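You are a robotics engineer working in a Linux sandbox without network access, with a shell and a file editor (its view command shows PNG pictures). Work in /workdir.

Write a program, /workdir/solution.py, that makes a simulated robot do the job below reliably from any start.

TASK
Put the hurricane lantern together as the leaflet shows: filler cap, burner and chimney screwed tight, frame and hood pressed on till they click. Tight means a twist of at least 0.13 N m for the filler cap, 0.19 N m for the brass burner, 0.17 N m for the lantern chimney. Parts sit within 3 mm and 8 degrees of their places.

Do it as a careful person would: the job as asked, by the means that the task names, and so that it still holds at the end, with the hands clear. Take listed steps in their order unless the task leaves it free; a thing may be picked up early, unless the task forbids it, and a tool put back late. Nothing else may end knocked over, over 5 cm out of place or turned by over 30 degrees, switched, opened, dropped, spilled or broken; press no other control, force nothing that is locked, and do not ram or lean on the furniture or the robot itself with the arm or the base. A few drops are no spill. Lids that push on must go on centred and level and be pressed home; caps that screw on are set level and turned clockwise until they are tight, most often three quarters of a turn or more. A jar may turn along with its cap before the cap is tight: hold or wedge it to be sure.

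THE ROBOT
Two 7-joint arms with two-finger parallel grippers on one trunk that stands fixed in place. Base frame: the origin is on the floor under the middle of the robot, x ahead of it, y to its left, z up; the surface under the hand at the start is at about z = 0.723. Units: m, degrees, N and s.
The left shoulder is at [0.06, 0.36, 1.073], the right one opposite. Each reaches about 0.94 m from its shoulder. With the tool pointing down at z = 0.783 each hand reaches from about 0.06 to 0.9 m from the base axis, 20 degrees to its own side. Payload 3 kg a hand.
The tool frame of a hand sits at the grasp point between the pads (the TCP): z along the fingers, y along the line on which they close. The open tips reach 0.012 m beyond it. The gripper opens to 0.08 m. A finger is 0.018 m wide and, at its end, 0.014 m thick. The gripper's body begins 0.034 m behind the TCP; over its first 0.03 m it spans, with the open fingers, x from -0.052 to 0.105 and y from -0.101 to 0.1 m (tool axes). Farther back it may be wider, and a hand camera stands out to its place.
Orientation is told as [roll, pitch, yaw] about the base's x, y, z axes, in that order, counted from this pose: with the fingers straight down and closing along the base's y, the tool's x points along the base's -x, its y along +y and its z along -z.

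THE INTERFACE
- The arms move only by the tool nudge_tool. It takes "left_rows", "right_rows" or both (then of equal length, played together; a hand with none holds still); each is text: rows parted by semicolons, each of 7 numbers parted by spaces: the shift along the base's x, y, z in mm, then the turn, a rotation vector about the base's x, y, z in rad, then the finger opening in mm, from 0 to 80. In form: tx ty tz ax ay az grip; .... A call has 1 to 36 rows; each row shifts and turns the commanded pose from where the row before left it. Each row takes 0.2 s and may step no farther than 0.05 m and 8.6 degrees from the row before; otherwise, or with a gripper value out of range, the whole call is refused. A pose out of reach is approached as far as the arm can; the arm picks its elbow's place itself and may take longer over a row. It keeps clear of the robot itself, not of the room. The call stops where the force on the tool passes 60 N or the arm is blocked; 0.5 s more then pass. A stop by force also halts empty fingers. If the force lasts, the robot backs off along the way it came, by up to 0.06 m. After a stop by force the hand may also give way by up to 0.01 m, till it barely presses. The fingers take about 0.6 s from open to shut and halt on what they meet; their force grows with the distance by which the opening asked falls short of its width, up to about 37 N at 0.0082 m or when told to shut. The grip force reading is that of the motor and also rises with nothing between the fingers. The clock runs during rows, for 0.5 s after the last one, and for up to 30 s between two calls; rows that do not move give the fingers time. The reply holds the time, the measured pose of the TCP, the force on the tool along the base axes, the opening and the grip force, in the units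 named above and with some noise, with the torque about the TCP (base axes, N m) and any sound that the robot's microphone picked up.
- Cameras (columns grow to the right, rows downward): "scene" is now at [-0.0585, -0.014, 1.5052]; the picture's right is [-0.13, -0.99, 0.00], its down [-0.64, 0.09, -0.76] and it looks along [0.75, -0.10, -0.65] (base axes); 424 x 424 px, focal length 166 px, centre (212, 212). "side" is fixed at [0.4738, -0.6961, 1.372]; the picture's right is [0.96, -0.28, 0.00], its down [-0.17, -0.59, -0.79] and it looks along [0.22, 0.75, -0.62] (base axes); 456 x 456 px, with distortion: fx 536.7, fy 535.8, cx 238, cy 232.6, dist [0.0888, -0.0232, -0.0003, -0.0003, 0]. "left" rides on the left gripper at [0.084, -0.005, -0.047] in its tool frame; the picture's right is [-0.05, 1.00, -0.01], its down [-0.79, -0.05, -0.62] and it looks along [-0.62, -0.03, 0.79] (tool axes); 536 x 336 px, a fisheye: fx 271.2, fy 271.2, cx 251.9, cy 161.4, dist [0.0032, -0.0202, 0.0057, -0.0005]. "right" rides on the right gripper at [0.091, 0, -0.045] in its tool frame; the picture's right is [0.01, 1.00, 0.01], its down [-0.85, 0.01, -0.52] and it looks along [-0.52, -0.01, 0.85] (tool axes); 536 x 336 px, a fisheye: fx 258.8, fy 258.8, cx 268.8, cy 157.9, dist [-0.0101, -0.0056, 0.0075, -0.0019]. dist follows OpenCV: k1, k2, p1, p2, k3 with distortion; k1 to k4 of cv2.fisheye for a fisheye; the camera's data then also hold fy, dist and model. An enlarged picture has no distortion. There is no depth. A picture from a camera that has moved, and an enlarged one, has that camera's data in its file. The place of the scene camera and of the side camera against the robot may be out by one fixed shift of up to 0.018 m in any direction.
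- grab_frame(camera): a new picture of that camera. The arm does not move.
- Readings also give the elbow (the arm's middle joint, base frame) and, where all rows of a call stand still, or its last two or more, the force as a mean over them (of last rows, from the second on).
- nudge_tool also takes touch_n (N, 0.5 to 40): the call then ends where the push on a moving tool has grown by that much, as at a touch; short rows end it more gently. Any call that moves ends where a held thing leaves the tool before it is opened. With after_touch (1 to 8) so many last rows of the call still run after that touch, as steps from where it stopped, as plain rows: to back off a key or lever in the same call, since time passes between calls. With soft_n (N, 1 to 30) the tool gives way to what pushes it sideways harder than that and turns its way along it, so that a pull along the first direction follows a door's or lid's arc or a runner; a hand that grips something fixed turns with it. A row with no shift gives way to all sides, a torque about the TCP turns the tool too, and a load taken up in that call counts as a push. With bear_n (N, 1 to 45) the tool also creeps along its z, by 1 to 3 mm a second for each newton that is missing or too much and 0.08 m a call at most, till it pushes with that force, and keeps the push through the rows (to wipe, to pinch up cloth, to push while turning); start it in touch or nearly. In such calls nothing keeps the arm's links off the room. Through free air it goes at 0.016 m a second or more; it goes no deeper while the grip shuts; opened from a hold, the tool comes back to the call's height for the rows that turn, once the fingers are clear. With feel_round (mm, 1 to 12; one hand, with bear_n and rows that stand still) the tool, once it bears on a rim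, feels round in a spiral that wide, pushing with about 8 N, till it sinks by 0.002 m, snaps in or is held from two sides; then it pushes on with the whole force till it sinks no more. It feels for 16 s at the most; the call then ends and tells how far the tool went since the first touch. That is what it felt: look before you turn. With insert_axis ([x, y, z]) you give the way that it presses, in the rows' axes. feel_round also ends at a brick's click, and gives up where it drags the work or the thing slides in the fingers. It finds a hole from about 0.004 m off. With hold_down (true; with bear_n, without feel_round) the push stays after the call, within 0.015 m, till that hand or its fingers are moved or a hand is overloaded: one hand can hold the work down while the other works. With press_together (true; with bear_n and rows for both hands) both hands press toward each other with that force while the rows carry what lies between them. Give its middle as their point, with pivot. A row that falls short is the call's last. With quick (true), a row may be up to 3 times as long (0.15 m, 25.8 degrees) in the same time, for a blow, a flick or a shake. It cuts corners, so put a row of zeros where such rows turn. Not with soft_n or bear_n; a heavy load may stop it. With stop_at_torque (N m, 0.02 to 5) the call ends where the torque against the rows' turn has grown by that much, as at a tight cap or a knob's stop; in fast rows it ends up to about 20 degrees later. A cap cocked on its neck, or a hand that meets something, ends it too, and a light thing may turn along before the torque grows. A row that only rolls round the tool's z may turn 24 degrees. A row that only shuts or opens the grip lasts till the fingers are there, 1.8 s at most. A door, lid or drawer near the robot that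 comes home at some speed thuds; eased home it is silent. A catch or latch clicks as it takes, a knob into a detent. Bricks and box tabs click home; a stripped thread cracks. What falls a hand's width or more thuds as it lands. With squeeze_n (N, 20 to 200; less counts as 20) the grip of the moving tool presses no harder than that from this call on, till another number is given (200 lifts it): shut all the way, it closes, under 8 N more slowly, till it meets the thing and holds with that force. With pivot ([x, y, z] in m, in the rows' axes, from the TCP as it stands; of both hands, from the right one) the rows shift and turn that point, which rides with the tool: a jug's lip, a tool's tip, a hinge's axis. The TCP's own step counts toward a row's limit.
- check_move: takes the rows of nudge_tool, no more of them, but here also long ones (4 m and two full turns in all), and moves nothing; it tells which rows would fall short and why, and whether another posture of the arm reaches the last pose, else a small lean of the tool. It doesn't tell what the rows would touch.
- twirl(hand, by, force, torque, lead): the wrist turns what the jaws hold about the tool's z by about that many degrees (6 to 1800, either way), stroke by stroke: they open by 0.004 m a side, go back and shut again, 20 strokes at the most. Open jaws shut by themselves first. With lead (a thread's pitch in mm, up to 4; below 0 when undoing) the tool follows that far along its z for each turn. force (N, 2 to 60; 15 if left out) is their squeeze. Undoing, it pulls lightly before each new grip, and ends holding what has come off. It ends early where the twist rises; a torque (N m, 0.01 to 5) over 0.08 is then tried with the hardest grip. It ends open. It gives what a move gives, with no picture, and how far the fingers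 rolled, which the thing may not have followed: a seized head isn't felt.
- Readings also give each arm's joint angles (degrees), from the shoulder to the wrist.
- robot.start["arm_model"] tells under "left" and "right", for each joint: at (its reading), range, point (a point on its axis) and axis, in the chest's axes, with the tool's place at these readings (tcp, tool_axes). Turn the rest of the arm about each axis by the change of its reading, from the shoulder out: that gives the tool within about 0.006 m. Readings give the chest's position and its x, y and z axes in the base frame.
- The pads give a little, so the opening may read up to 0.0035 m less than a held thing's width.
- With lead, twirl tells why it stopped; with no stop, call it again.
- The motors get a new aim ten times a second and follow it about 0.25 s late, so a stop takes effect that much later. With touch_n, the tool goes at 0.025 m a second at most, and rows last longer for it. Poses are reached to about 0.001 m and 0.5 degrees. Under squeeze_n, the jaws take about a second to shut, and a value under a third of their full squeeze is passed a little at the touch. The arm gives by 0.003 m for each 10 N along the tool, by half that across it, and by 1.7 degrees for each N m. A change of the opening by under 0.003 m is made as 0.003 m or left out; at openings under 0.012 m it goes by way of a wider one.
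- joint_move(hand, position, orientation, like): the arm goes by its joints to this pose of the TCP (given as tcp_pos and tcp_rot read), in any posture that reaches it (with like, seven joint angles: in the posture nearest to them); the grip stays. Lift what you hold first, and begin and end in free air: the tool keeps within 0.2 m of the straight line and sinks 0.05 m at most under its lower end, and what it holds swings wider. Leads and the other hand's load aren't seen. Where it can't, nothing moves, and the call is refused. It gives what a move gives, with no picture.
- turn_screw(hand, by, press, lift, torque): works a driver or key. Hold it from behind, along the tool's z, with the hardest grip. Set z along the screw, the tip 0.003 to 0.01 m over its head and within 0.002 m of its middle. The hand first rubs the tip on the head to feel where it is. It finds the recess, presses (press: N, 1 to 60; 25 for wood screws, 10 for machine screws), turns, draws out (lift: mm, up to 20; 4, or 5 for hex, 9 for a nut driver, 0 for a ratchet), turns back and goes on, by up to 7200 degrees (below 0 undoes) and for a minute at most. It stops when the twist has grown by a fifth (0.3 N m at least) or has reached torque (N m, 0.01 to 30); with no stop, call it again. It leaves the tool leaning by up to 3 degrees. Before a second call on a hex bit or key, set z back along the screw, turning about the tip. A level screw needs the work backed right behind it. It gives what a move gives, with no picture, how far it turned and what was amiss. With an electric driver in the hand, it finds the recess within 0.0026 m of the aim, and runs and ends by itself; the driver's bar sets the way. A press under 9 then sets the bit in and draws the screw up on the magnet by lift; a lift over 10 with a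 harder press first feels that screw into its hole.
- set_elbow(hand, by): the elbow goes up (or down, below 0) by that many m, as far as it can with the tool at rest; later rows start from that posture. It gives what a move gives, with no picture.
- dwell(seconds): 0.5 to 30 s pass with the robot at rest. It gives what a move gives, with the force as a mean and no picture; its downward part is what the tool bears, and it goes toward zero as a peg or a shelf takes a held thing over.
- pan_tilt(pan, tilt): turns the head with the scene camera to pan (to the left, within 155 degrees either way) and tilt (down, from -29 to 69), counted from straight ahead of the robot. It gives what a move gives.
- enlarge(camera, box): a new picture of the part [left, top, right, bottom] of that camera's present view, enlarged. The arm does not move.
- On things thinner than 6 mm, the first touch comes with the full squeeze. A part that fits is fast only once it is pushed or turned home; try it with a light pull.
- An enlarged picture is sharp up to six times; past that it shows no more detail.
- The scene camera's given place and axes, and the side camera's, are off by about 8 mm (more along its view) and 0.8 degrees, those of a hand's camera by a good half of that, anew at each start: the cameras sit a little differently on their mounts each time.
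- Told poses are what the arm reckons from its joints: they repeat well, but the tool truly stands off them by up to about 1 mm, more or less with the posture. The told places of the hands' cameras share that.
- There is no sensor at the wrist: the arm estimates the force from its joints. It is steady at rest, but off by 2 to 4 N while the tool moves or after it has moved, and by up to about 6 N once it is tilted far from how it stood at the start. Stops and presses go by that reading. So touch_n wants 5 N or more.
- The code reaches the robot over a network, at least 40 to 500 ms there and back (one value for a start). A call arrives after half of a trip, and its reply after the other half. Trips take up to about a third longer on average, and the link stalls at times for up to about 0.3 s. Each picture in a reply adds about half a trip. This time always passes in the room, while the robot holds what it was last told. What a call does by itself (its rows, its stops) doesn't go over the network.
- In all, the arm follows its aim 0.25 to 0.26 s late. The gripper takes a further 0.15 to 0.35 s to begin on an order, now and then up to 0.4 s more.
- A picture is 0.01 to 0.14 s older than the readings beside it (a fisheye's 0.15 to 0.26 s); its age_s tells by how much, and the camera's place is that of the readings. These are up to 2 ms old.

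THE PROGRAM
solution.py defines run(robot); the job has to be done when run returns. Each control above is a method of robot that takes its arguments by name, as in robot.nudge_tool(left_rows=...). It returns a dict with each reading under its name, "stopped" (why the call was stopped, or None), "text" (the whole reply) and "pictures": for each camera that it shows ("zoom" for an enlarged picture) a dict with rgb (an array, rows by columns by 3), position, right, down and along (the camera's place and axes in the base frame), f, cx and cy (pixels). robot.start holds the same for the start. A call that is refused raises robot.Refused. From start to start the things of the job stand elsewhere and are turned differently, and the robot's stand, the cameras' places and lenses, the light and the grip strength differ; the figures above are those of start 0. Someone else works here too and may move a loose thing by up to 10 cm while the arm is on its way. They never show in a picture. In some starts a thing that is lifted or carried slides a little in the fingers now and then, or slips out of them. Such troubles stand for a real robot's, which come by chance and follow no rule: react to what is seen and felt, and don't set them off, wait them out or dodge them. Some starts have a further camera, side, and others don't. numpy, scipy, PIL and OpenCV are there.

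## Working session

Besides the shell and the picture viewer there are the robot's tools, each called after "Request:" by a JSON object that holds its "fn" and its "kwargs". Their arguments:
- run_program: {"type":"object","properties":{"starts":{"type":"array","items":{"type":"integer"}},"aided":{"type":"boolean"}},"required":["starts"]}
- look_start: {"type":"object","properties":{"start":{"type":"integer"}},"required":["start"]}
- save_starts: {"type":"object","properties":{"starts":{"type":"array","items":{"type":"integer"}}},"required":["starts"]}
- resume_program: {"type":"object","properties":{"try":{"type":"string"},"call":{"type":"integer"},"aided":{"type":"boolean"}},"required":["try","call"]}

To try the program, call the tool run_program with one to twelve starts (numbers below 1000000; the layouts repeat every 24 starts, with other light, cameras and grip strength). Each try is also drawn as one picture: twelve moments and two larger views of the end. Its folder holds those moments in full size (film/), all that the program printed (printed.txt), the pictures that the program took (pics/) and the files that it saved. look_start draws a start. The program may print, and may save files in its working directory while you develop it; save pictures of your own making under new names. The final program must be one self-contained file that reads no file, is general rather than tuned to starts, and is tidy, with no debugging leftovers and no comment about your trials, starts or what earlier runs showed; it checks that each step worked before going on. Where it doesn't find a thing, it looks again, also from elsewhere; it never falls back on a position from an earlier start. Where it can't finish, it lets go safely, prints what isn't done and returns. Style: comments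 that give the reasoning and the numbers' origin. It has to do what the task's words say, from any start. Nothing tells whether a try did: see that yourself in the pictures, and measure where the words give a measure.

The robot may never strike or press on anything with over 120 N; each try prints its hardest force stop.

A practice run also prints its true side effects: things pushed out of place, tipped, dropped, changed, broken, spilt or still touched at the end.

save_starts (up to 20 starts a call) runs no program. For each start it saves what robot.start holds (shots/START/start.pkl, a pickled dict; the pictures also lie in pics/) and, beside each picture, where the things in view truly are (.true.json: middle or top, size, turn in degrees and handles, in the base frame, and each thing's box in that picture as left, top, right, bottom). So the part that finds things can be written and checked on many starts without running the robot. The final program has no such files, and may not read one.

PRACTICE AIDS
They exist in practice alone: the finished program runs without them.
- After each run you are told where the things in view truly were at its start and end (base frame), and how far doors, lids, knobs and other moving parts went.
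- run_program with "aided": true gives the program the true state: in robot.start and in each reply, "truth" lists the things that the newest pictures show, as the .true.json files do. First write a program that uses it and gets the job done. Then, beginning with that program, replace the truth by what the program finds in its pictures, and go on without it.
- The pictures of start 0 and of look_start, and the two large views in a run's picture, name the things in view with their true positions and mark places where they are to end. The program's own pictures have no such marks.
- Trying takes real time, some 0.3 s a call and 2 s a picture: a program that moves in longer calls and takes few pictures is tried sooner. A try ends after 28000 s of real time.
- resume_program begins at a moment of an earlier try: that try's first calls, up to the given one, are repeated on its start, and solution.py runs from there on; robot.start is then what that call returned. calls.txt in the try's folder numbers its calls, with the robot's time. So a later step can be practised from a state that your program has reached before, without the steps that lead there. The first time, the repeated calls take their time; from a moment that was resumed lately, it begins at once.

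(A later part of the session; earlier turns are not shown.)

```bash
cd /workdir && ls -la . src dev && cat build.sh && wc -l src/*.py
```

```text
.:
total 96
drwxr-xr-x 11 agent agent  4096 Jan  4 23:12 .
drwxr-xr-x 22 root  root   4096 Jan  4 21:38 ..
drwx------  3 agent agent  4096 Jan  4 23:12 .config
drwxr-xr-x  2 agent agent  4096 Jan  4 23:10 __pycache__
-rwxr-xr-x  1 agent agent   134 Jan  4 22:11 build.sh
drwxr-xr-x  3 agent agent  4096 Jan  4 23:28 dev
drwxr-xr-x  2 agent agent  4096 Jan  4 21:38 pics
drwxr-xr-x 43 agent agent  4096 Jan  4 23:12 runs
drwxr-xr-x 40 agent agent  4096 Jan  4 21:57 shots
-rw-r--r--  1 agent agent 38172 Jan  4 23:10 solution.py
drwxr-xr-x  2 agent agent  4096 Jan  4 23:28 src
drwxr-xr-x  3 agent agent  4096 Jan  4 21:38 start0
drwxr-xr-x  2 agent agent  4096 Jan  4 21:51 view

dev:
total 196
drwxr-xr-x  3 agent agent 4096 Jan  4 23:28 .
drwxr-xr-x 11 agent agent 4096 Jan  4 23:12 ..
-rw-r--r--  1 agent agent 3893 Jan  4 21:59 base0.py
-rw-r--r--  1 agent agent 1151 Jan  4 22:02 c1.py
-rw-r--r--  1 agent agent 1916 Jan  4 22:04 c2.py
-rw-r--r--  1 agent agent 1310 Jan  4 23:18 c3.py
-rw-r--r--  1 agent agent 1341 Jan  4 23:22 c4.py
-rw-r--r--  1 agent agent 8916 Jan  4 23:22 cal.pkl
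-rw-r--r--  1 agent agent  293 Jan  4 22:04 cal20.pkl
-rw-r--r--  1 agent agent 3738 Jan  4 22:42 dbg.py
-rw-r--r--  1 agent agent  893 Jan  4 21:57 e1.py
-rw-r--r--  1 agent agent 1772 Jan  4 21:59 e2.py
-rw-r--r--  1 agent agent  937 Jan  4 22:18 f1.py
-rw-r--r--  1 agent agent 1174 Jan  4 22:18 f2.py
-rw-r--r--  1 agent agent 3037 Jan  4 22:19 f3.py
-rw-r--r--  1 agent agent  904 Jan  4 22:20 f4.py
-rwxr-xr-x  1 agent agent  255 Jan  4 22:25 lg.sh
-rw-r--r--  1 agent agent 1109 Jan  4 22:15 lib.py
-rw-r--r--  1 agent agent 4119 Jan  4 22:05 m1.py
-rw-r--r--  1 agent agent 1285 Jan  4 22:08 m2.py
-rw-r--r--  1 agent agent 1150 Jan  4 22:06 m3.py
-rw-r--r--  1 agent agent  764 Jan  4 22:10 m4.py
-rw-r--r--  1 agent agent 2760 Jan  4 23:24 m5.py
-rw-r--r--  1 agent agent 1688 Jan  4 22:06 mod.pkl
-rw-r--r--  1 agent agent 1722 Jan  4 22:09 mod2.pkl
-rw-r--r--  1 agent agent  667 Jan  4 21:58 mont.py
-rw-r--r--  1 agent agent  381 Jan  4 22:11 ov.py
-rw-r--r--  1 agent agent 4104 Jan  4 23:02 p0.py
-rw-r--r--  1 agent agent 1401 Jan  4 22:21 p1.py
-rw-r--r--  1 agent agent  873 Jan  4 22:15 p2.py
-rw-r--r--  1 agent agent  793 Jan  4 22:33 p3.py
-rw-r--r--  1 agent agent 1728 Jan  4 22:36 p4.py
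-rw-r--r--  1 agent agent 1707 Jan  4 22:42 p5.py
-rw-r--r--  1 agent agent 2018 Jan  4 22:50 p6.py
-rw-r--r--  1 agent agent 1277 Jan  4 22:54 p7.py
-rw-r--r--  1 agent agent 1046 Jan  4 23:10 p8.py
-rwxr-xr-x  1 agent agent  302 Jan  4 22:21 res.sh
-rw-r--r--  1 agent agent  247 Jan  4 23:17 s1.py
-rw-r--r--  1 agent agent  728 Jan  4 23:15 s2.py
-rw-r--r--  1 agent agent 1326 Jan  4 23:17 s3.py
-rw-r--r--  1 agent agent 1113 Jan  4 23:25 s4.py
-rw-r--r--  1 agent agent 3377 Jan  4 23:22 shapefit.py
drwxr-xr-x  2 agent agent 4096 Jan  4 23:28 src_v1
-rw-r--r--  1 agent agent 1156 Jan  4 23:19 t1.py
-rw-r--r--  1 agent agent  510 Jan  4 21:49 truth.py

src:
total 72
drwxr-xr-x  2 agent agent  4096 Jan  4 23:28 .
drwxr-xr-x 11 agent agent  4096 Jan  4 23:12 ..
-rw-r--r--  1 agent agent  2744 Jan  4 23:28 a_geometry.py
-rw-r--r--  1 agent agent  7944 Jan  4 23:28 b_shapes.py
-rw-r--r--  1 agent agent  7013 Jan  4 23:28 c_parts.py
-rw-r--r--  1 agent agent 14082 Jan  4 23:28 d_vision.py
-rw-r--r--  1 agent agent 10827 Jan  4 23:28 e_arms.py
-rw-r--r--  1 agent agent 15173 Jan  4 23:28 f_bench.py
#!/bin/bash
cd /workdir; (for f in src/[a-y]_*.py "$@"; do cat $f; echo; echo; done) > solution.py; python3 -m py_compile solution.py
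   99 src/a_geometry.py
  167 src/b_shapes.py
  109 src/c_parts.py
  269 src/d_vision.py
  221 src/e_arms.py
  281 src/f_bench.py
 1146 total
```

```bash
cd /workdir && cat src/a_geometry.py src/b_shapes.py src/c_parts.py
```

```text
import copy
import itertools
import re

import cv2
import numpy as np
from scipy.spatial import cKDTree
from scipy.spatial.transform import Rotation

# --------------------------------------------------------------------------------------
# Geometry. Lengths are in mm and angles in degrees, except where the robot is called.
# --------------------------------------------------------------------------------------

X, Y, Z = np.eye(3)
DOWN = np.diag([-1.0, 1.0, -1.0])  # the tool's axes at roll = pitch = yaw = 0


def unit(v):
    return v / (np.linalg.norm(v, axis=-1, keepdims=True) + 1e-12)


def rot(vector):
    return Rotation.from_rotvec(vector).as_matrix()


def rotvec(matrix):
    return Rotation.from_matrix(matrix).as_rotvec()


def about(axis, angle):
    return rot(np.asarray(axis, float) * np.radians(angle))


def angle_between(a, b):
    return float(np.degrees(np.arctan2(np.linalg.norm(np.cross(a, b)), np.dot(a, b))))


def swing(a, b):
    """The smallest rotation that takes direction a to direction b."""
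    axis = np.cross(a, b)
    if np.linalg.norm(axis) < 1e-9:
        axis = np.cross(a, X if abs(unit(a)[0]) < 0.9 else Y)
    return about(unit(axis), angle_between(a, b))


def heading(v):
    return float(np.degrees(np.arctan2(v[1], v[0])))


def wrap(angle):
    return (angle + 180.0) % 360.0 - 180.0


def tool_axes(yaw, lean=0.0):
    """Fingers down, then leaned about their closing line away from the hand's camera."""
    return about(Z, yaw) @ about(Y, -lean) @ DOWN


class Pose:
    """A rigid placement: origin p, axes in the columns of R."""

    def __init__(self, p=(0, 0, 0), R=np.eye(3)):
        self.p = np.array(p, float)
        self.R = np.array(R, float)

    def __matmul__(self, other):
        return Pose(self.p + self.R @ other.p, self.R @ other.R)

    def __call__(self, points):
        return np.asarray(points) @ self.R.T + self.p

    def local(self, points):
        return (np.asarray(points) - self.p) @ self.R

    def inverse(self):
        return Pose(-self.p @ self.R, self.R.T)

    def moved(self, shift):
        return Pose(self.p + shift, self.R)

    def turned(self, R, centre):
        return Pose(centre + R @ (self.p - centre), R @ self.R)

    def toward(self, other, share):
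        return Pose(self.p + share * (other.p - self.p),
                    rot(share * rotvec(other.R @ self.R.T)) @ self.R)

    def gap(self, other):
        """Distance and angle to another pose."""
        return (float(np.linalg.norm(other.p - self.p)),
                float(np.degrees(np.linalg.norm(rotvec(other.R @ self.R.T)))))

    @property
    def axis(self):
        return self.R[:, 2]

    @property
    def tilt(self):
        return angle_between(self.axis, Z)
# --------------------------------------------------------------------------------------
# Shapes. Every part is a set of turned bodies, so its outline and its creases can be
# worked out for any point of view.
# --------------------------------------------------------------------------------------

class Lathe:
    """A body of revolution. The profile (radius, height, is a visible crease) runs
    anticlockwise round the material."""

    def __init__(self, colour, profile, pose=Pose()):
        self.colour, self.pose = colour, pose
        self.profile = np.array(profile, float)
        self.r, self.z = self.profile[:, 0], self.profile[:, 1]
        self.crease = self.profile[:, 2] > 0
        self.dr, self.dz = np.diff(self.r), np.diff(self.z)
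        self.length = np.hypot(self.dr, self.dz)
        self.nr, self.nz = self.dz / self.length, -self.dr / self.length
        self.offset = self.nr * self.r[:-1] + self.nz * self.z[:-1]

    def placed(self, pose):
        return Lathe(self.colour, self.profile, pose @ self.pose)

    def scaled(self, scale):
        return Lathe(self.colour, self.profile * [scale, scale, 1], Pose(scale * self.pose.p, self.pose.R))

    def edges(self, eye, spacing):
        """Points and tangents of the outline and of the creases that face the eye."""
        e = self.pose.local(eye)
        rho, phi = np.hypot(e[0], e[1]) + 1e-9, np.arctan2(e[1], e[0])
        bias = self.nz * e[2] - self.offset
        last = len(self.length) - 1

        counts = np.rint(2 * np.pi * self.r / spacing).astype(int)
        ring = np.repeat(np.arange(len(counts)), counts)
        turn = 2 * np.pi * (np.arange(len(ring)) - (np.cumsum(counts) - counts)[ring]) / counts[ring]
        before, after = np.maximum(ring - 1, 0), np.minimum(ring, last)
        seen_before = (self.nr[before] * rho * np.cos(turn) + bias[before] > 0) & (ring > 0)
        seen_after = (self.nr[after] * rho * np.cos(turn) + bias[after] > 0) & (ring <= last)
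        convex = self.dr[before] * self.dz[after] - self.dz[before] * self.dr[after] > 0
        keep = np.where(self.crease[ring], seen_before | seen_after, convex & (seen_before != seen_after))
        ring, turn = ring[keep], turn[keep] + phi
        points = [np.c_[self.r[ring] * np.cos(turn), self.r[ring] * np.sin(turn), self.z[ring]]]
        tangents = [np.c_[-np.sin(turn), np.cos(turn), 0 * turn]]

        grazed = np.abs(bias) < np.abs(self.nr) * rho
        counts = np.rint(self.length / spacing).astype(int) * grazed
        side = np.repeat(np.arange(len(counts)), counts)
        along = (np.arange(len(side)) - (np.cumsum(counts) - counts)[side] + 0.5) / counts[side]
        r, z = self.r[side] + along * self.dr[side], self.z[side] + along * self.dz[side]
        for sign in (-1, 1):
            turn = phi + sign * np.arccos(-bias[side] / (self.nr[side] * rho))
            points.append(np.c_[r * np.cos(turn), r * np.sin(turn), z])
            tangents.append(unit(np.c_[self.dr[side] * np.cos(turn), self.dr[side] * np.sin(turn), self.dz[side]]))
        return self.pose(np.vstack(points)), np.vstack(tangents) @ self.pose.R.T

    def hides(self, points, eye):
        """Which points have this body between them and the eye (rays against cones)."""
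        p = self.pose.local(points)
        d = unit(self.pose.local(eye) - p)
        px, py, pz, dx, dy, dz = (v[:, None] for v in (*p.T, *d.T))
        k, w = self.nr ** 2, self.offset - self.nz * pz
        a = k * (dx * dx + dy * dy) - (self.nz * dz) ** 2 + 1e-12
        b = k * (px * dx + py * dy) + w * self.nz * dz
        root = np.sqrt(np.maximum(b * b - a * (k * (px * px + py * py) - w * w), 0))
        hidden = np.zeros(len(p), bool)
        for t in ((-b - root) / a, (-b + root) / a):
            r, z = np.hypot(px + t * dx, py + t * dy) - self.r[:-1], pz + t * dz - self.z[:-1]
            along = (r * self.dr + z * self.dz) / self.length ** 2
            on_face = (np.abs(r * self.nr + z * self.nz) < 0.01) & (along >= 0) & (along <= 1)
            hidden |= (on_face & (t > 0.5)).any(1)
        return hidden

    def surface(self, spacing):
        """Evenly spread points of the surface."""
        points = []
        for j, length in enumerate(self.length):
            for along in np.linspace(0, 1, 2 + int(length / spacing))[min(j, 1):]:
                r, z = self.r[j] + along * self.dr[j], self.z[j] + along * self.dz[j]
                turn = np.linspace(0, 2 * np.pi, max(4, int(2 * np.pi * r / spacing)), endpoint=False)
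                points.append(np.c_[r * np.cos(turn), r * np.sin(turn), np.full(len(turn), z)])
        return self.pose(np.vstack(points))


def ring(colour, inner, outer, low, high, pose=Pose()):
    return Lathe(colour, [(inner, low, 1), (outer, low, 1), (outer, high, 1), (inner, high, 1), (inner, low, 0)], pose)


def tube(colour, radius, path):
    """A bent tube as a chain of cylinders."""
    path = np.array(path, float)
    return [Lathe(colour, [(radius, 0, 0), (radius, np.linalg.norm(b - a), 0)], Pose(a, swing(Z, b - a)))
            for a, b in zip(path, path[1:])]


class Lines:
    """Bare straight edges, for things that are not turned."""
    colour = "clear"

    def __init__(self, lines):
        self.lines = np.array(lines, float)

    def edges(self, eye=None, spacing=None):
        first, run = self.lines[:, :1], np.diff(self.lines, axis=1)
        points = first + np.linspace(0.08, 0.92, 12)[:, None] * run
        return points.reshape(-1, 3), unit(run[:, 0]).repeat(12, 0)

    def surface(self, spacing):
        return self.edges()[0]


class Shape:
    """A rigid thing's form. Its origin is the middle of its foot, with z up along its axis."""

    def __init__(self, bodies, is_round=True):
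        self.bodies, self.is_round = bodies, is_round
        surfaces = [body.surface(3.0) for body in bodies]
        self.cloud = np.vstack(surfaces)
        self.height = self.cloud[:, 2].max()
        self.middle = self.height / 2 * Z
        self.radius = np.hypot(self.cloud[:, 0], self.cloud[:, 1]).max()
        self.extent = np.linalg.norm(self.cloud - self.middle, axis=1).max()
        # Its most telling colour, and a dozen points that have it.
        colours = [body.colour for body in bodies]
        self.colour = next((colour for colour in ("blue", "brass") if colour in colours), "plain")
        swatch = np.vstack([points for points, colour in zip(surfaces, colours) if self.colour in (colour, "plain")])
        self.swatch = swatch[np.random.default_rng(0).choice(len(swatch), 12)]

    def scaled(self, scale):
        return Shape([body.scaled(scale) for body in self.bodies], self.is_round)

    def core(self):
        """The bodies on its axis, which look the same however it is turned."""
        return Shape([body for body in self.bodies if np.hypot(*body.pose.p[:2]) < 5])

    def rest(self, R):
        """From the point of the ground under its middle to its origin, when it rests turned so."""
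        return np.r_[-(R @ self.middle)[:2], -(self.cloud @ R[2]).min()]

    def unhidden(self, points, eye):
        seen = np.ones(len(points), bool)
        for body in self.bodies:
            if body.colour != "clear":
                seen[seen] = ~body.hides(points[seen], eye)
        return seen

    def edges(self, eye, spacing):
        points, tangents = map(np.vstack, zip(*(body.edges(eye, spacing) for body in self.bodies)))
        seen = self.unhidden(points, eye)
        return points[seen], tangents[seen]


class Thing:
    """A shape at a pose; the pose is None while it is not known."""

    def __init__(self, shape, pose=None):
        self.shape, self.pose = shape, pose

    @property
    def middle(self):
        return self.pose(self.shape.middle)

    @property
    def cloud(self):
        return self.pose(self.shape.cloud)

    def hides(self, points, eye):
        return ~self.shape.unhidden(self.pose.local(points), self.pose.local(eye))
# --------------------------------------------------------------------------------------
# The lantern's parts, measured in close-ups of a lantern whose tank is 118 mm across.
# All parts of one lantern share one scale, which is measured on the tank.
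# --------------------------------------------------------------------------------------

SOCKET_X = 48.9  # the frame's two sockets lie on the tank's x axis,
FILLER_Y = -41.2  # the filler neck on its y axis
BOARD_THICKNESS = 6.5
TIP = 12.0  # the fingertips reach so far beyond the TCP


def frame_leg(side):
    path = [(SOCKET_X, 14.5), (SOCKET_X, 23.1), (55.5, 38.2), (55.5, 84.1), (45.0, 103.0), (30.0, 103.4)]
    pin = Lathe("blue", [(0, 0, 0), (3.5, 0, 1), (4.3, 1.2, 0), (4.3, 14.5, 0)], Pose(side * SOCKET_X * X))
    return [pin] + tube("blue", 4.7, [(side * x, 0, z) for x, z in path])


SHAPES = {
    "tank": Shape([
        Lathe("blue", [(0, 0, 0), (59.6, 0, 1), (59.6, 2, 0), (57.4, 6, 0), (57.4, 28.9, 0), (58.9, 29.7, 1),
                       (57.0, 31.9, 1), (0, 31.9, 0)]),
        Lathe("brass", [(9.7, 31.9, 1), (9.7, 43.9, 1), (6.7, 43.9, 1), (6.7, 31.9, 0)]),
        Lathe("brass", [(6.3, 31.9, 1), (6.3, 39.5, 0), (5.5, 40.7, 0), (4.6, 40.7, 1), (0, 40.7, 0)],
              Pose(FILLER_Y * Y)),
        *(Lathe("blue", [(7.7, 31.9, 1), (7.7, 45.8, 1), (4.9, 45.6, 1), (4.9, 31.9, 0)], Pose(side * SOCKET_X * X))
          for side in (1, -1))], is_round=False),
    "cap": Shape([Lathe("brass", [(0, 0, 0), (10.9, 0, 1), (10.9, 11.4, 0), (9.8, 14.1, 1), (0, 14.1, 0)])]),
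    "burner": Shape([Lathe("brass", [(0, 0, 0), (16.5, 0, 1), (16.4, 17.8, 1), (7.4, 18.3, 1), (7.4, 30.0, 1),
                                     (4.3, 29.7, 1), (4.3, 15, 0)])]),
    "wick": Shape([
        Lathe("steel", [(0, 0, 0), (3.0, 0, 0), (3.7, 2, 0), (3.7, 35.2, 0)]),
        Lathe("brass", [(3.7, 35.2, 0), (6.4, 35.2, 1), (6.4, 45.9, 1), (3.4, 45.9, 1)]),
        Lathe("dark", [(3.4, 45.9, 0), (3.4, 50.0, 0), (2.3, 51.6, 0), (0, 51.6, 0)])]),
    "cone": Shape([Lathe("steel", [(0, 0, 0), (23.9, 0, 1), (23.9, 24.6, 1), (19.7, 24.6, 1), (19.7, 31.8, 0),
                                   (17.7, 40.8, 0), (11.0, 48.6, 1), (8.5, 48.6, 1)]),
                   Lathe("dark", [(8.5, 48.6, 0), (0, 48.6, 0)])]),
    "plate": Shape([Lathe("blue", [(20.3, 0, 1), (41.4, 0, 1), (41.4, 8.6, 1), (39.6, 8.6, 1), (39.6, 2.4, 1),
                                   (25.0, 2.4, 1), (25.0, 8.6, 1), (23.1, 8.6, 1), (23.1, 2.4, 1), (20.3, 2.4, 1),
                                   (20.3, 0, 0)])]),
    "globe": Shape([Lathe("clear", [(28.7, 0, 1), (28.7, 6.5, 0), (32.3, 15.0, 0), (33.9, 21.7, 0), (34.7, 28.0, 0),
                                    (33.0, 40.8, 0), (24.7, 64.0, 0), (24.7, 72.4, 1), (22.2, 72.4, 0)])]),
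    "guard": Shape([ring("steel", 36.6, 38.7, 0, 2.2), ring("steel", 36.6, 38.7, 45.3, 47.5)]),
    "frame": Shape([
        Lathe("blue", [(26.0, 95.6, 1), (29.3, 95.6, 1), (29.3, 108.8, 1), (18.1, 108.8, 0)]),
        Lathe("brass", [(18.1, 108.8, 1), (18.1, 116.3, 1), (15.0, 116.3, 1), (15.0, 103.8, 0)]),
        *frame_leg(1), *frame_leg(-1)], is_round=False),
    "chimney": Shape([Lathe("blue", [(0, 0, 0), (23.3, 0, 1), (23.3, 21.9, 0), (22.2, 24.6, 1), (6.6, 24.7, 1)]),
                      Lathe("steel", [(6.6, 24.7, 0), (6.6, 30.6, 0), (5.6, 32.2, 1), (0, 32.2, 0)])]),
    "hood": Shape([Lathe("blue", [(0, 0, 0), (27.7, 0, 1), (27.7, 3.8, 1), (10.1, 14.3, 0), (4.7, 14.3, 1)]),
                   Lathe("brass", [(4.7, 14.3, 0), (4.7, 21.0, 0), (9.5, 21.0, 1), (9.5, 26.7, 0), (7.4, 28.7, 0),
                                   (0, 28.7, 0)])]),
}


class Part(Thing):
    """A part and how it is handled.
    heights: of its foot over the tank's foot as it meets its mate, as far as the hand can lower
             it, and at home
    grip:    how far down the pads may come over its foot, how wide it is there, and how far that
             is from its axis (the plate and the guard are wider than the jaws open)
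    twist:   what the task calls tight (N m); turn_grip is the grip for that
    """

    def __init__(self, name, scale, heights, grip, twist=0.0, turn_grip=None, clicks=False):
        super().__init__(SHAPES[name].scaled(scale))
        self.name, self.twist, self.clicks = name, twist, clicks
        self.entry, self.lowered, home = scale * np.array(heights)
        self.seat = Pose([0, scale * FILLER_Y * (name == "cap"), home])
        self.grip, self.width, self.off_axis = scale * np.array(grip)
        self.turn_grip, self.turn_width = scale * np.array(turn_grip or grip[:2])
        self.opening = self.width + (10 if name == "plate" else 15)  # the plate's hole leaves no more room
        self.squeeze = 20 if name == "globe" else 200  # the gentlest grip for glass
        # The share of its edges that shows in a good picture: less of glass and of thin wire.
        self.clarity = {"globe": 0.4, "guard": 0.5, "plate": 0.55}.get(name, 0.65)
        self.mistaken = []  # where something else was taken for it

    def grasp(self, azimuth, lean):
        """The tool's pose in the part's own axes. The more the fingers lean, the nearer the pads'
        low corner comes to the line of contact, so that the pads still cover it."""
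        R = tool_axes(azimuth, lean)
        ahead = about(Z, azimuth) @ X * (1 if lean >= 0 else -1)
        corner = self.grip * Z + ahead * np.interp(abs(lean), [0, 20, 45, 90], [-9, -3, 0, 4.5])
        return Pose(corner - R @ [9 if lean >= 0 else -9, -self.off_axis, TIP], R)


def make_parts(scale):
    """In the leaflet's order."""
    return [
        Part("tank", scale, (0, 0, 0), (33.9, 19.4, 0)),
        Part("cap", scale, (40.7, 35.5, 32.0), (5.0, 21.8, 0), twist=0.13),
        Part("burner", scale, (43.9, 38.2, 32.4), (19.8, 14.8, 0), twist=0.19, turn_grip=(6.0, 33.0)),
        Part("wick", scale, (62.4, 27.2, 27.2), (37.2, 12.8, 0)),
        Part("cone", scale, (79.0, 32.0, 32.0), (16.0, 47.8, 0)),
        Part("plate", scale, (80.6, 76.5, 56.6), (6.3, 18.3, 32.2)),
        Part("globe", scale, (65.2, 59.3, 59.3), (65.0, 49.4, 0)),
        Part("guard", scale, (131.7, 93.0, 59.3), (41.0, 3.3, 37.7)),
        Part("frame", scale, (45.8, 33.3, 32.0), (110.0, 36.2, 0), clicks=True),
        Part("chimney", scale, (148.3, 145.5, 141.0), (12.0, 46.6, 0), twist=0.17),
        Part("hood", scale, (173.2, 167.2, 165.8), (18.0, 19.0, 0), clicks=True),
    ]


def make_board(scale):
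    """The felt board's wooden rim, and the stands that are fixed on it."""
    corners = np.array([(1, 1, 0), (1, -1, 0), (-1, -1, 0), (-1, 1, 0), (1, 1, 0)])
    lines = [corners[k:k + 2] * half for k in range(4) for half in ((138, 333, 0), (132, 327, 0))]
    stands = [ring("wood", 1, radius, 0, height, Pose([x, y, 0]))
              for x, y, radius, height in ((-80, 257, 7, 37), (-78, -160, 9, 16), (-78, -258, 9, 16), (49, 267, 27, 14))]
    return Shape([Lines(scale * np.array(lines))], is_round=False), Shape(stands).scaled(scale)
```

```bash
cd /workdir && cat src/d_vision.py
```

```text
# --------------------------------------------------------------------------------------
# Pictures, and the fit of a shape to the edges in them.
# --------------------------------------------------------------------------------------

DIRECTIONS = 8  # the coarse search sorts edges into so many directions
COLOURS = ("blue", "brass", "plain")


def ramp(value, low, high):
    return np.clip((value - low) / (high - low), 0, 1)


def chroma(rgb):
    """How much bluer than red, and than green, whatever the brightness."""
    level = np.log(rgb.astype(np.float32) + 15)
    return level[..., 2:] - level[..., :2]


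def edge_strength(across, whole, grain):
    """From 0 to 1, for a slope that stands out of the grain and lies mostly across a line."""
    clear = across ** 2 / (across ** 2 + (2.5 * grain) ** 2)
    bold = 0.6 + 0.4 * across / (across + 0.05)
    return clear * bold * np.square(np.square(np.square(across / (whole + 1e-6))))


class Mount:
    """A camera's own errors: the shift (mm) and turn (mrad) against its told place, and its tint."""

    def __init__(self):
        self.error = np.zeros(6)
        self.tint = np.zeros(2)

    def correct(self, told):
        return told @ Pose(self.error[:3], rot(self.error[3:] / 1000))


class View:
    """An enlarged picture, which is a plain pinhole view. The blockers stand in its way."""

    def __init__(self, picture, mount, blockers=()):
        self.rgb, self.mount, self.blockers = picture["rgb"], mount, blockers
        self.told = camera_pose(picture)
        self.f = picture["f"]
        self.centre = np.array([picture["cx"], picture["cy"]]) - 0.5
        # In the logarithm an edge is as strong in the hand's shadow as in the light.
        level = cv2.GaussianBlur(np.log(self.rgb.astype(np.float32) + 25), (0, 0), 1.0)
        self.slope_x = cv2.Sobel(level, -1, 1, 0, scale=1 / 8)
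        self.slope_y = cv2.Sobel(level, -1, 0, 1, scale=1 / 8)
        self.grain = max(0.002, float(np.median(np.sqrt((self.slope_x ** 2 + self.slope_y ** 2).sum(2)))))
        self.clue_maps = {}

    @property
    def camera(self):
        return self.mount.correct(self.told)

    def project(self, points):
        q = self.camera.local(points)
        return self.centre + self.f * q[..., :2] / np.maximum(q[..., 2:], 1.0)

    def zoom(self, point):
        """Pixels to a mm at this point."""
        return self.f / max(self.camera.local(point)[2], 30.0)

    def shows(self, points):
        """Which points are inside the picture and not behind a blocker."""
        uv = self.project(points)
        seen = ((uv > 3) & (uv < np.array(self.rgb.shape[1::-1]) - 4)).all(-1)
        eye = self.camera.p
        for blocker in self.blockers if seen.any() else ():
            seen[seen] = ~blocker.hides(points[seen], eye)
        return seen

    def past(self, *blockers):
        """The same view, with more things in its way."""
        view = copy.copy(self)
        view.blockers = [*self.blockers, *blockers]
        return view

    def edges_across(self, uv, normals, reach):
        """Offsets (px) and strengths of the edges that cross each normal squarely."""
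        steps = np.arange(-reach - 1, reach + 2, dtype=np.float32)
        at = (uv[:, None] + steps[:, None] * normals[:, None]).astype(np.float32)
        sx = cv2.remap(self.slope_x, at, None, cv2.INTER_LINEAR)
        sy = cv2.remap(self.slope_y, at, None, cv2.INTER_LINEAR)
        nx, ny = normals.astype(np.float32).T[:, :, None, None]
        across = np.sqrt(((sx * nx + sy * ny) ** 2).sum(2))
        whole = np.sqrt((sx ** 2 + sy ** 2).sum(2))[:, 1:-1]
        low, mid, high = across[:, :-2], across[:, 1:-1], across[:, 2:]
        peak = (mid >= low) & (mid > high)
        offsets = steps[1:-1] + peak * 0.5 * (high - low) / np.maximum(2 * mid - low - high, 1e-9)
        return offsets, peak * edge_strength(mid, whole, self.grain)

    def colours(self, rgb):
        """How well pixels agree with each of COLOURS. Against the table, the enamel's blue
        stands 0.25 to 0.6 over its green and the brass's 0.2 to 0.9 under it, unless it glares."""
        over_red, over_green = np.moveaxis(chroma(rgb) - self.mount.tint, -1, 0)
        blue = ramp(over_green, 0.1, 0.25) * ramp(over_red, 0.2, 0.45)
        brass = np.maximum(ramp(-over_green, 0.12, 0.35), ramp(rgb[..., :2].min(-1).astype(float), 215, 245))
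        return [blue, brass, ramp(np.hypot(over_red, over_green), 0.5, 0.25)]

    def clues(self, slack):
        """Half-size maps of each edge direction and each colour within slack (px) of a pixel.
        They hold 0 where the picture tells nothing, else 1 to 255."""
        size = 2 * max(1, round(slack / 2)) + 1
        if size not in self.clue_maps:
            rgb, sx, sy = (cv2.resize(layer, None, fx=0.5, fy=0.5, interpolation=cv2.INTER_AREA)
                           for layer in (self.rgb, self.slope_x, self.slope_y))
            xx, xy, yy = (sx * sx).sum(2), (sx * sy).sum(2), (sy * sy).sum(2)
            disc = cv2.getStructuringElement(cv2.MORPH_ELLIPSE, (size, size))
            layers = []
            for turn in np.pi * np.arange(DIRECTIONS, dtype=np.float32) / DIRECTIONS:
                across = np.sqrt(abs(xx * np.sin(turn) ** 2 - xy * np.sin(2 * turn) + yy * np.cos(turn) ** 2))
                near = cv2.dilate(edge_strength(across, np.sqrt(xx + yy), self.grain), disc)
                layers.append(near - 0.7 * cv2.blur(near, (7 * size, 7 * size)))  # in clutter anything matches
            layers += [cv2.dilate(layer, disc) for layer in self.colours(rgb)]
            v, u = 2 * np.indices(xx.shape) + 0.5
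            rays = np.dstack([u - self.centre[0], v - self.centre[1], np.full(xx.shape, self.f)])
            told = self.shows(self.camera(300 * unit(rays)))
            self.clue_maps[size] = ((1 + 254 * np.clip(layers, 0, 1)) * told).astype(np.uint8)
        return self.clue_maps[size]

    def tally(self, spots, offsets, layers, slack):
        """With a pattern of clues set on each spot: how many are borne out, and how many in view."""
        maps = self.clues(slack * self.zoom(spots.mean(0)))
        camera = self.camera
        q, t = camera.local(spots).astype(np.float32), (offsets @ camera.R).astype(np.float32)
        factor = np.float32(self.f / 2) / np.maximum(q[:, 2:] + t[:, 2], 1)
        u, v = (np.clip((q[:, k, None] + t[:, k]) * factor + np.float32(self.centre[k] / 2 + 0.25),
                        0, maps.shape[2 - k] - 1).astype(np.int32) for k in (0, 1))
        found = maps.take((np.int32(layers) * maps.shape[1] + v) * maps.shape[2] + u)
        return np.array([found.sum(1) / 255, np.count_nonzero(found, 1)])

    def tally_edges(self, shape, spots, R, slack):
        pose = Pose(spots.mean(0), R)
        points, tangents = shape.edges(pose.local(self.camera.p), shape.extent / 7)
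        du, dv = (self.project(pose(points + tangents)) - self.project(pose(points))).T
        return self.tally(spots, points @ R.T, np.rint(np.arctan2(dv, du) / np.pi * DIRECTIONS) % DIRECTIONS, slack)


def camera_pose(picture):
    axes = np.c_[picture["right"], picture["down"], picture["along"]]
    return Pose(1000 * np.asarray(picture["position"]), rot(rotvec(axes)))


class Match:
    """The edge points of a shape in one view, with the picture's edges near each."""

    def __init__(self, view, shape, pose, scale, reach):
        self.view = view
        points, tangents = shape.edges(pose.local(view.camera.p) / scale, max(0.7, shape.extent / 35))
        world = pose(scale * points)
        uv = view.project(world)
        run = view.project(world + tangents @ pose.R.T) - uv
        self.zoom = view.zoom(pose(scale * shape.middle))
        keep = view.shows(world) & (np.linalg.norm(run, axis=1) > 0.2 * self.zoom)
        self.points, self.uv = points[keep], uv[keep]
        self.normals = unit(run[keep, ::-1] * [1, -1])
        if keep.any():
            self.offsets, self.strengths = view.edges_across(self.uv, self.normals, int(reach * self.zoom) + 3)

    def misses(self, pose, scale, blur):
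        """For each point: how far off its likely edge it is (px), and how sure that edge is."""
        now = ((self.view.project(pose(scale * self.points)) - self.uv) * self.normals).sum(1)
        miss = now[:, None] - self.offsets
        weight = self.strengths * np.exp(-0.5 * (miss / max(blur * self.zoom, 0.8)) ** 2)
        total = weight.sum(1) + 1e-9
        return (weight * miss).sum(1) / total, total / (total + 0.15), weight.max(1)


class Fit:
    """A shape's pose, with the share of its edges that the pictures bear out."""

    def __init__(self, pose, scale, support):
        self.pose, self.scale, self.support = pose, scale, support


def fit(shape, views, guess, blurs=(2.0, 1.2, 0.7, 0.4, 0.25), shift=10.0, tilt=10.0,
        scale_spread=1e-5, mount=None, anchors=()):
    """Pulls the shape's edges onto those of the pictures, ever more choosily (blurs, in mm).
    shift, tilt and scale_spread tell how far the first guess may be off. With a mount, that
    camera's seat is solved for too, helped by anchors: (view, shape, known pose)."""
    pose, scale = guess, 1.0
    # The mount's spreads are the stated ones for a hand camera: 4 to 5 mm and 0.45 degrees.
    spread = np.r_[np.ones(3) * shift, np.radians([tilt, tilt, 1e-3 if shape.is_round else 20.0]),
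                   scale_spread, np.array([3, 3, 5, 8, 8, 8]) * (1.0 if mount else 1e-4)]
    for blur in blurs:
        matches = [Match(view, shape, pose, scale, 2.5 * blur) for view in views]
        matches = [match for match in matches if len(match.points)]
        if not matches:
            return Fit(pose, scale, 0.0)
        fixed = [(Match(*anchor, 1.0, 2.5 * blur), anchor[2], 1.0) for anchor in anchors]
        for _ in range(5):
            middle = pose(scale * shape.middle)
            drift = np.r_[middle - guess(shape.middle), rotvec(guess.R.T @ pose.R),
                          scale - 1, mount.error if mount else np.zeros(6)]
            normal, right = np.diag(spread ** -2.0), -drift / spread ** 2
            for match, place, size in [(match, pose, scale) for match in matches] + fixed:
                view, camera = match.view, match.view.camera
                miss, weight, _ = match.misses(place, size, blur)
                arm = match.points - shape.middle
                q = camera.local(place(size * match.points))
                by_q = view.f / q[:, 2:] * np.c_[match.normals, -(match.normals * q[:, :2]).sum(1) / q[:, 2]]
                by_world = by_q @ camera.R.T * (place is pose)
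                by_own = by_world @ pose.R
                by_mount = np.c_[-by_q, np.cross(by_q, q) / 1000] * (view.mount is mount)
                slopes = np.c_[by_world, scale * np.cross(arm, by_own), (arm * by_own).sum(1), by_mount]
                # Neighbouring points err together, so each counts as good to 2 blurs + 0.5 mm only.
                weight = weight / ((2 * blur + 0.5) * match.zoom) ** 2
                normal += slopes.T @ (slopes * weight[:, None])
                right -= slopes.T @ (weight * miss)
            step = 1.5 * np.linalg.solve(normal, right)  # soft matches understate the miss
            scale += step[6]
            R = pose.R @ rot(step[3:6])
            pose = Pose(middle + step[:3] - R @ (scale * shape.middle), R)
            if mount:
                mount.error = mount.error + step[7:]
    support = np.concatenate([match.misses(pose, scale, max(blur, 0.4))[2] for match in matches]).mean()
    return Fit(pose, scale, float(support))


def likeliest(shape, views, guesses, blur=1.5):
    """The guess whose edges lie nearest to those of the pictures."""
    def support(pose):
        matches = [Match(view, shape, pose, 1.0, 2 * blur) for view in views]
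        return sum(match.misses(pose, 1.0, blur)[2].mean() for match in matches if len(match.points))
    return max(guesses, key=support)


def orientations(shape, tilts):
    """All ways round at these tilts, with steps of about 12 mm at the shape's ends."""
    turns = []
    for tilt in tilts:
        sweep = shape.extent * (abs(np.sin(np.radians(tilt))) if shape.is_round else 1)
        count = int(np.clip(2 * np.pi * sweep / 12, 8, 30)) if sweep > 1 else 1
        turns += [about(Z, 360 * k / count) @ about(X, tilt) for k in range(count)]
    return turns


def grid(xs, ys, zs):
    return np.stack(np.meshgrid(xs, ys, zs, indexing="ij"), -1).reshape(-1, 3).astype(float)


def search(shape, views, floor, turns, slack=2.5, count=6):
    """Rests the shape on every point of the floor, in every turn, and returns the likeliest poses.
    Its outline is worked out once for each patch of 90 mm, and only where its colour shows."""
    layer = DIRECTIONS + COLOURS.index(shape.colour)
    patches = np.unique(floor[:, :2] // 90 @ [1, 1000], return_inverse=True)[1]
    found = []
    for patch in range(patches.max() + 1):
        ground = floor[patches == patch]
        probes = ground[::23, None] + shape.swatch
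        seeing = [view for view in views if view.shows(probes).mean() > 0.1]
        if sum(view.tally(ground, shape.swatch, layer, slack)[0].max() for view in seeing) < 3:
            continue
        for R in turns:
            spots = ground + shape.rest(R)
            hits, tried = sum(view.tally(spots, shape.swatch @ R.T, layer, slack) for view in seeing)
            colour = hits / (tried + 1)
            spots, colour = spots[colour > 0.55], colour[colour > 0.55]
            if len(spots):
                hits, tried = sum(view.tally_edges(shape, spots, R, slack) for view in seeing)
                score = colour * hits / (tried + 30)  # a few edge points prove little
                found.append((score.max(), Pose(spots[score.argmax()], R)))
    best = []
    for _, pose in sorted(found, key=lambda entry: -entry[0]):
        rivals = sum(np.linalg.norm(other(shape.middle) - pose(shape.middle)) < shape.extent for other in best)
        if rivals < min(3, len(turns)) and len(best) < count:
            best.append(pose)
    return best
```

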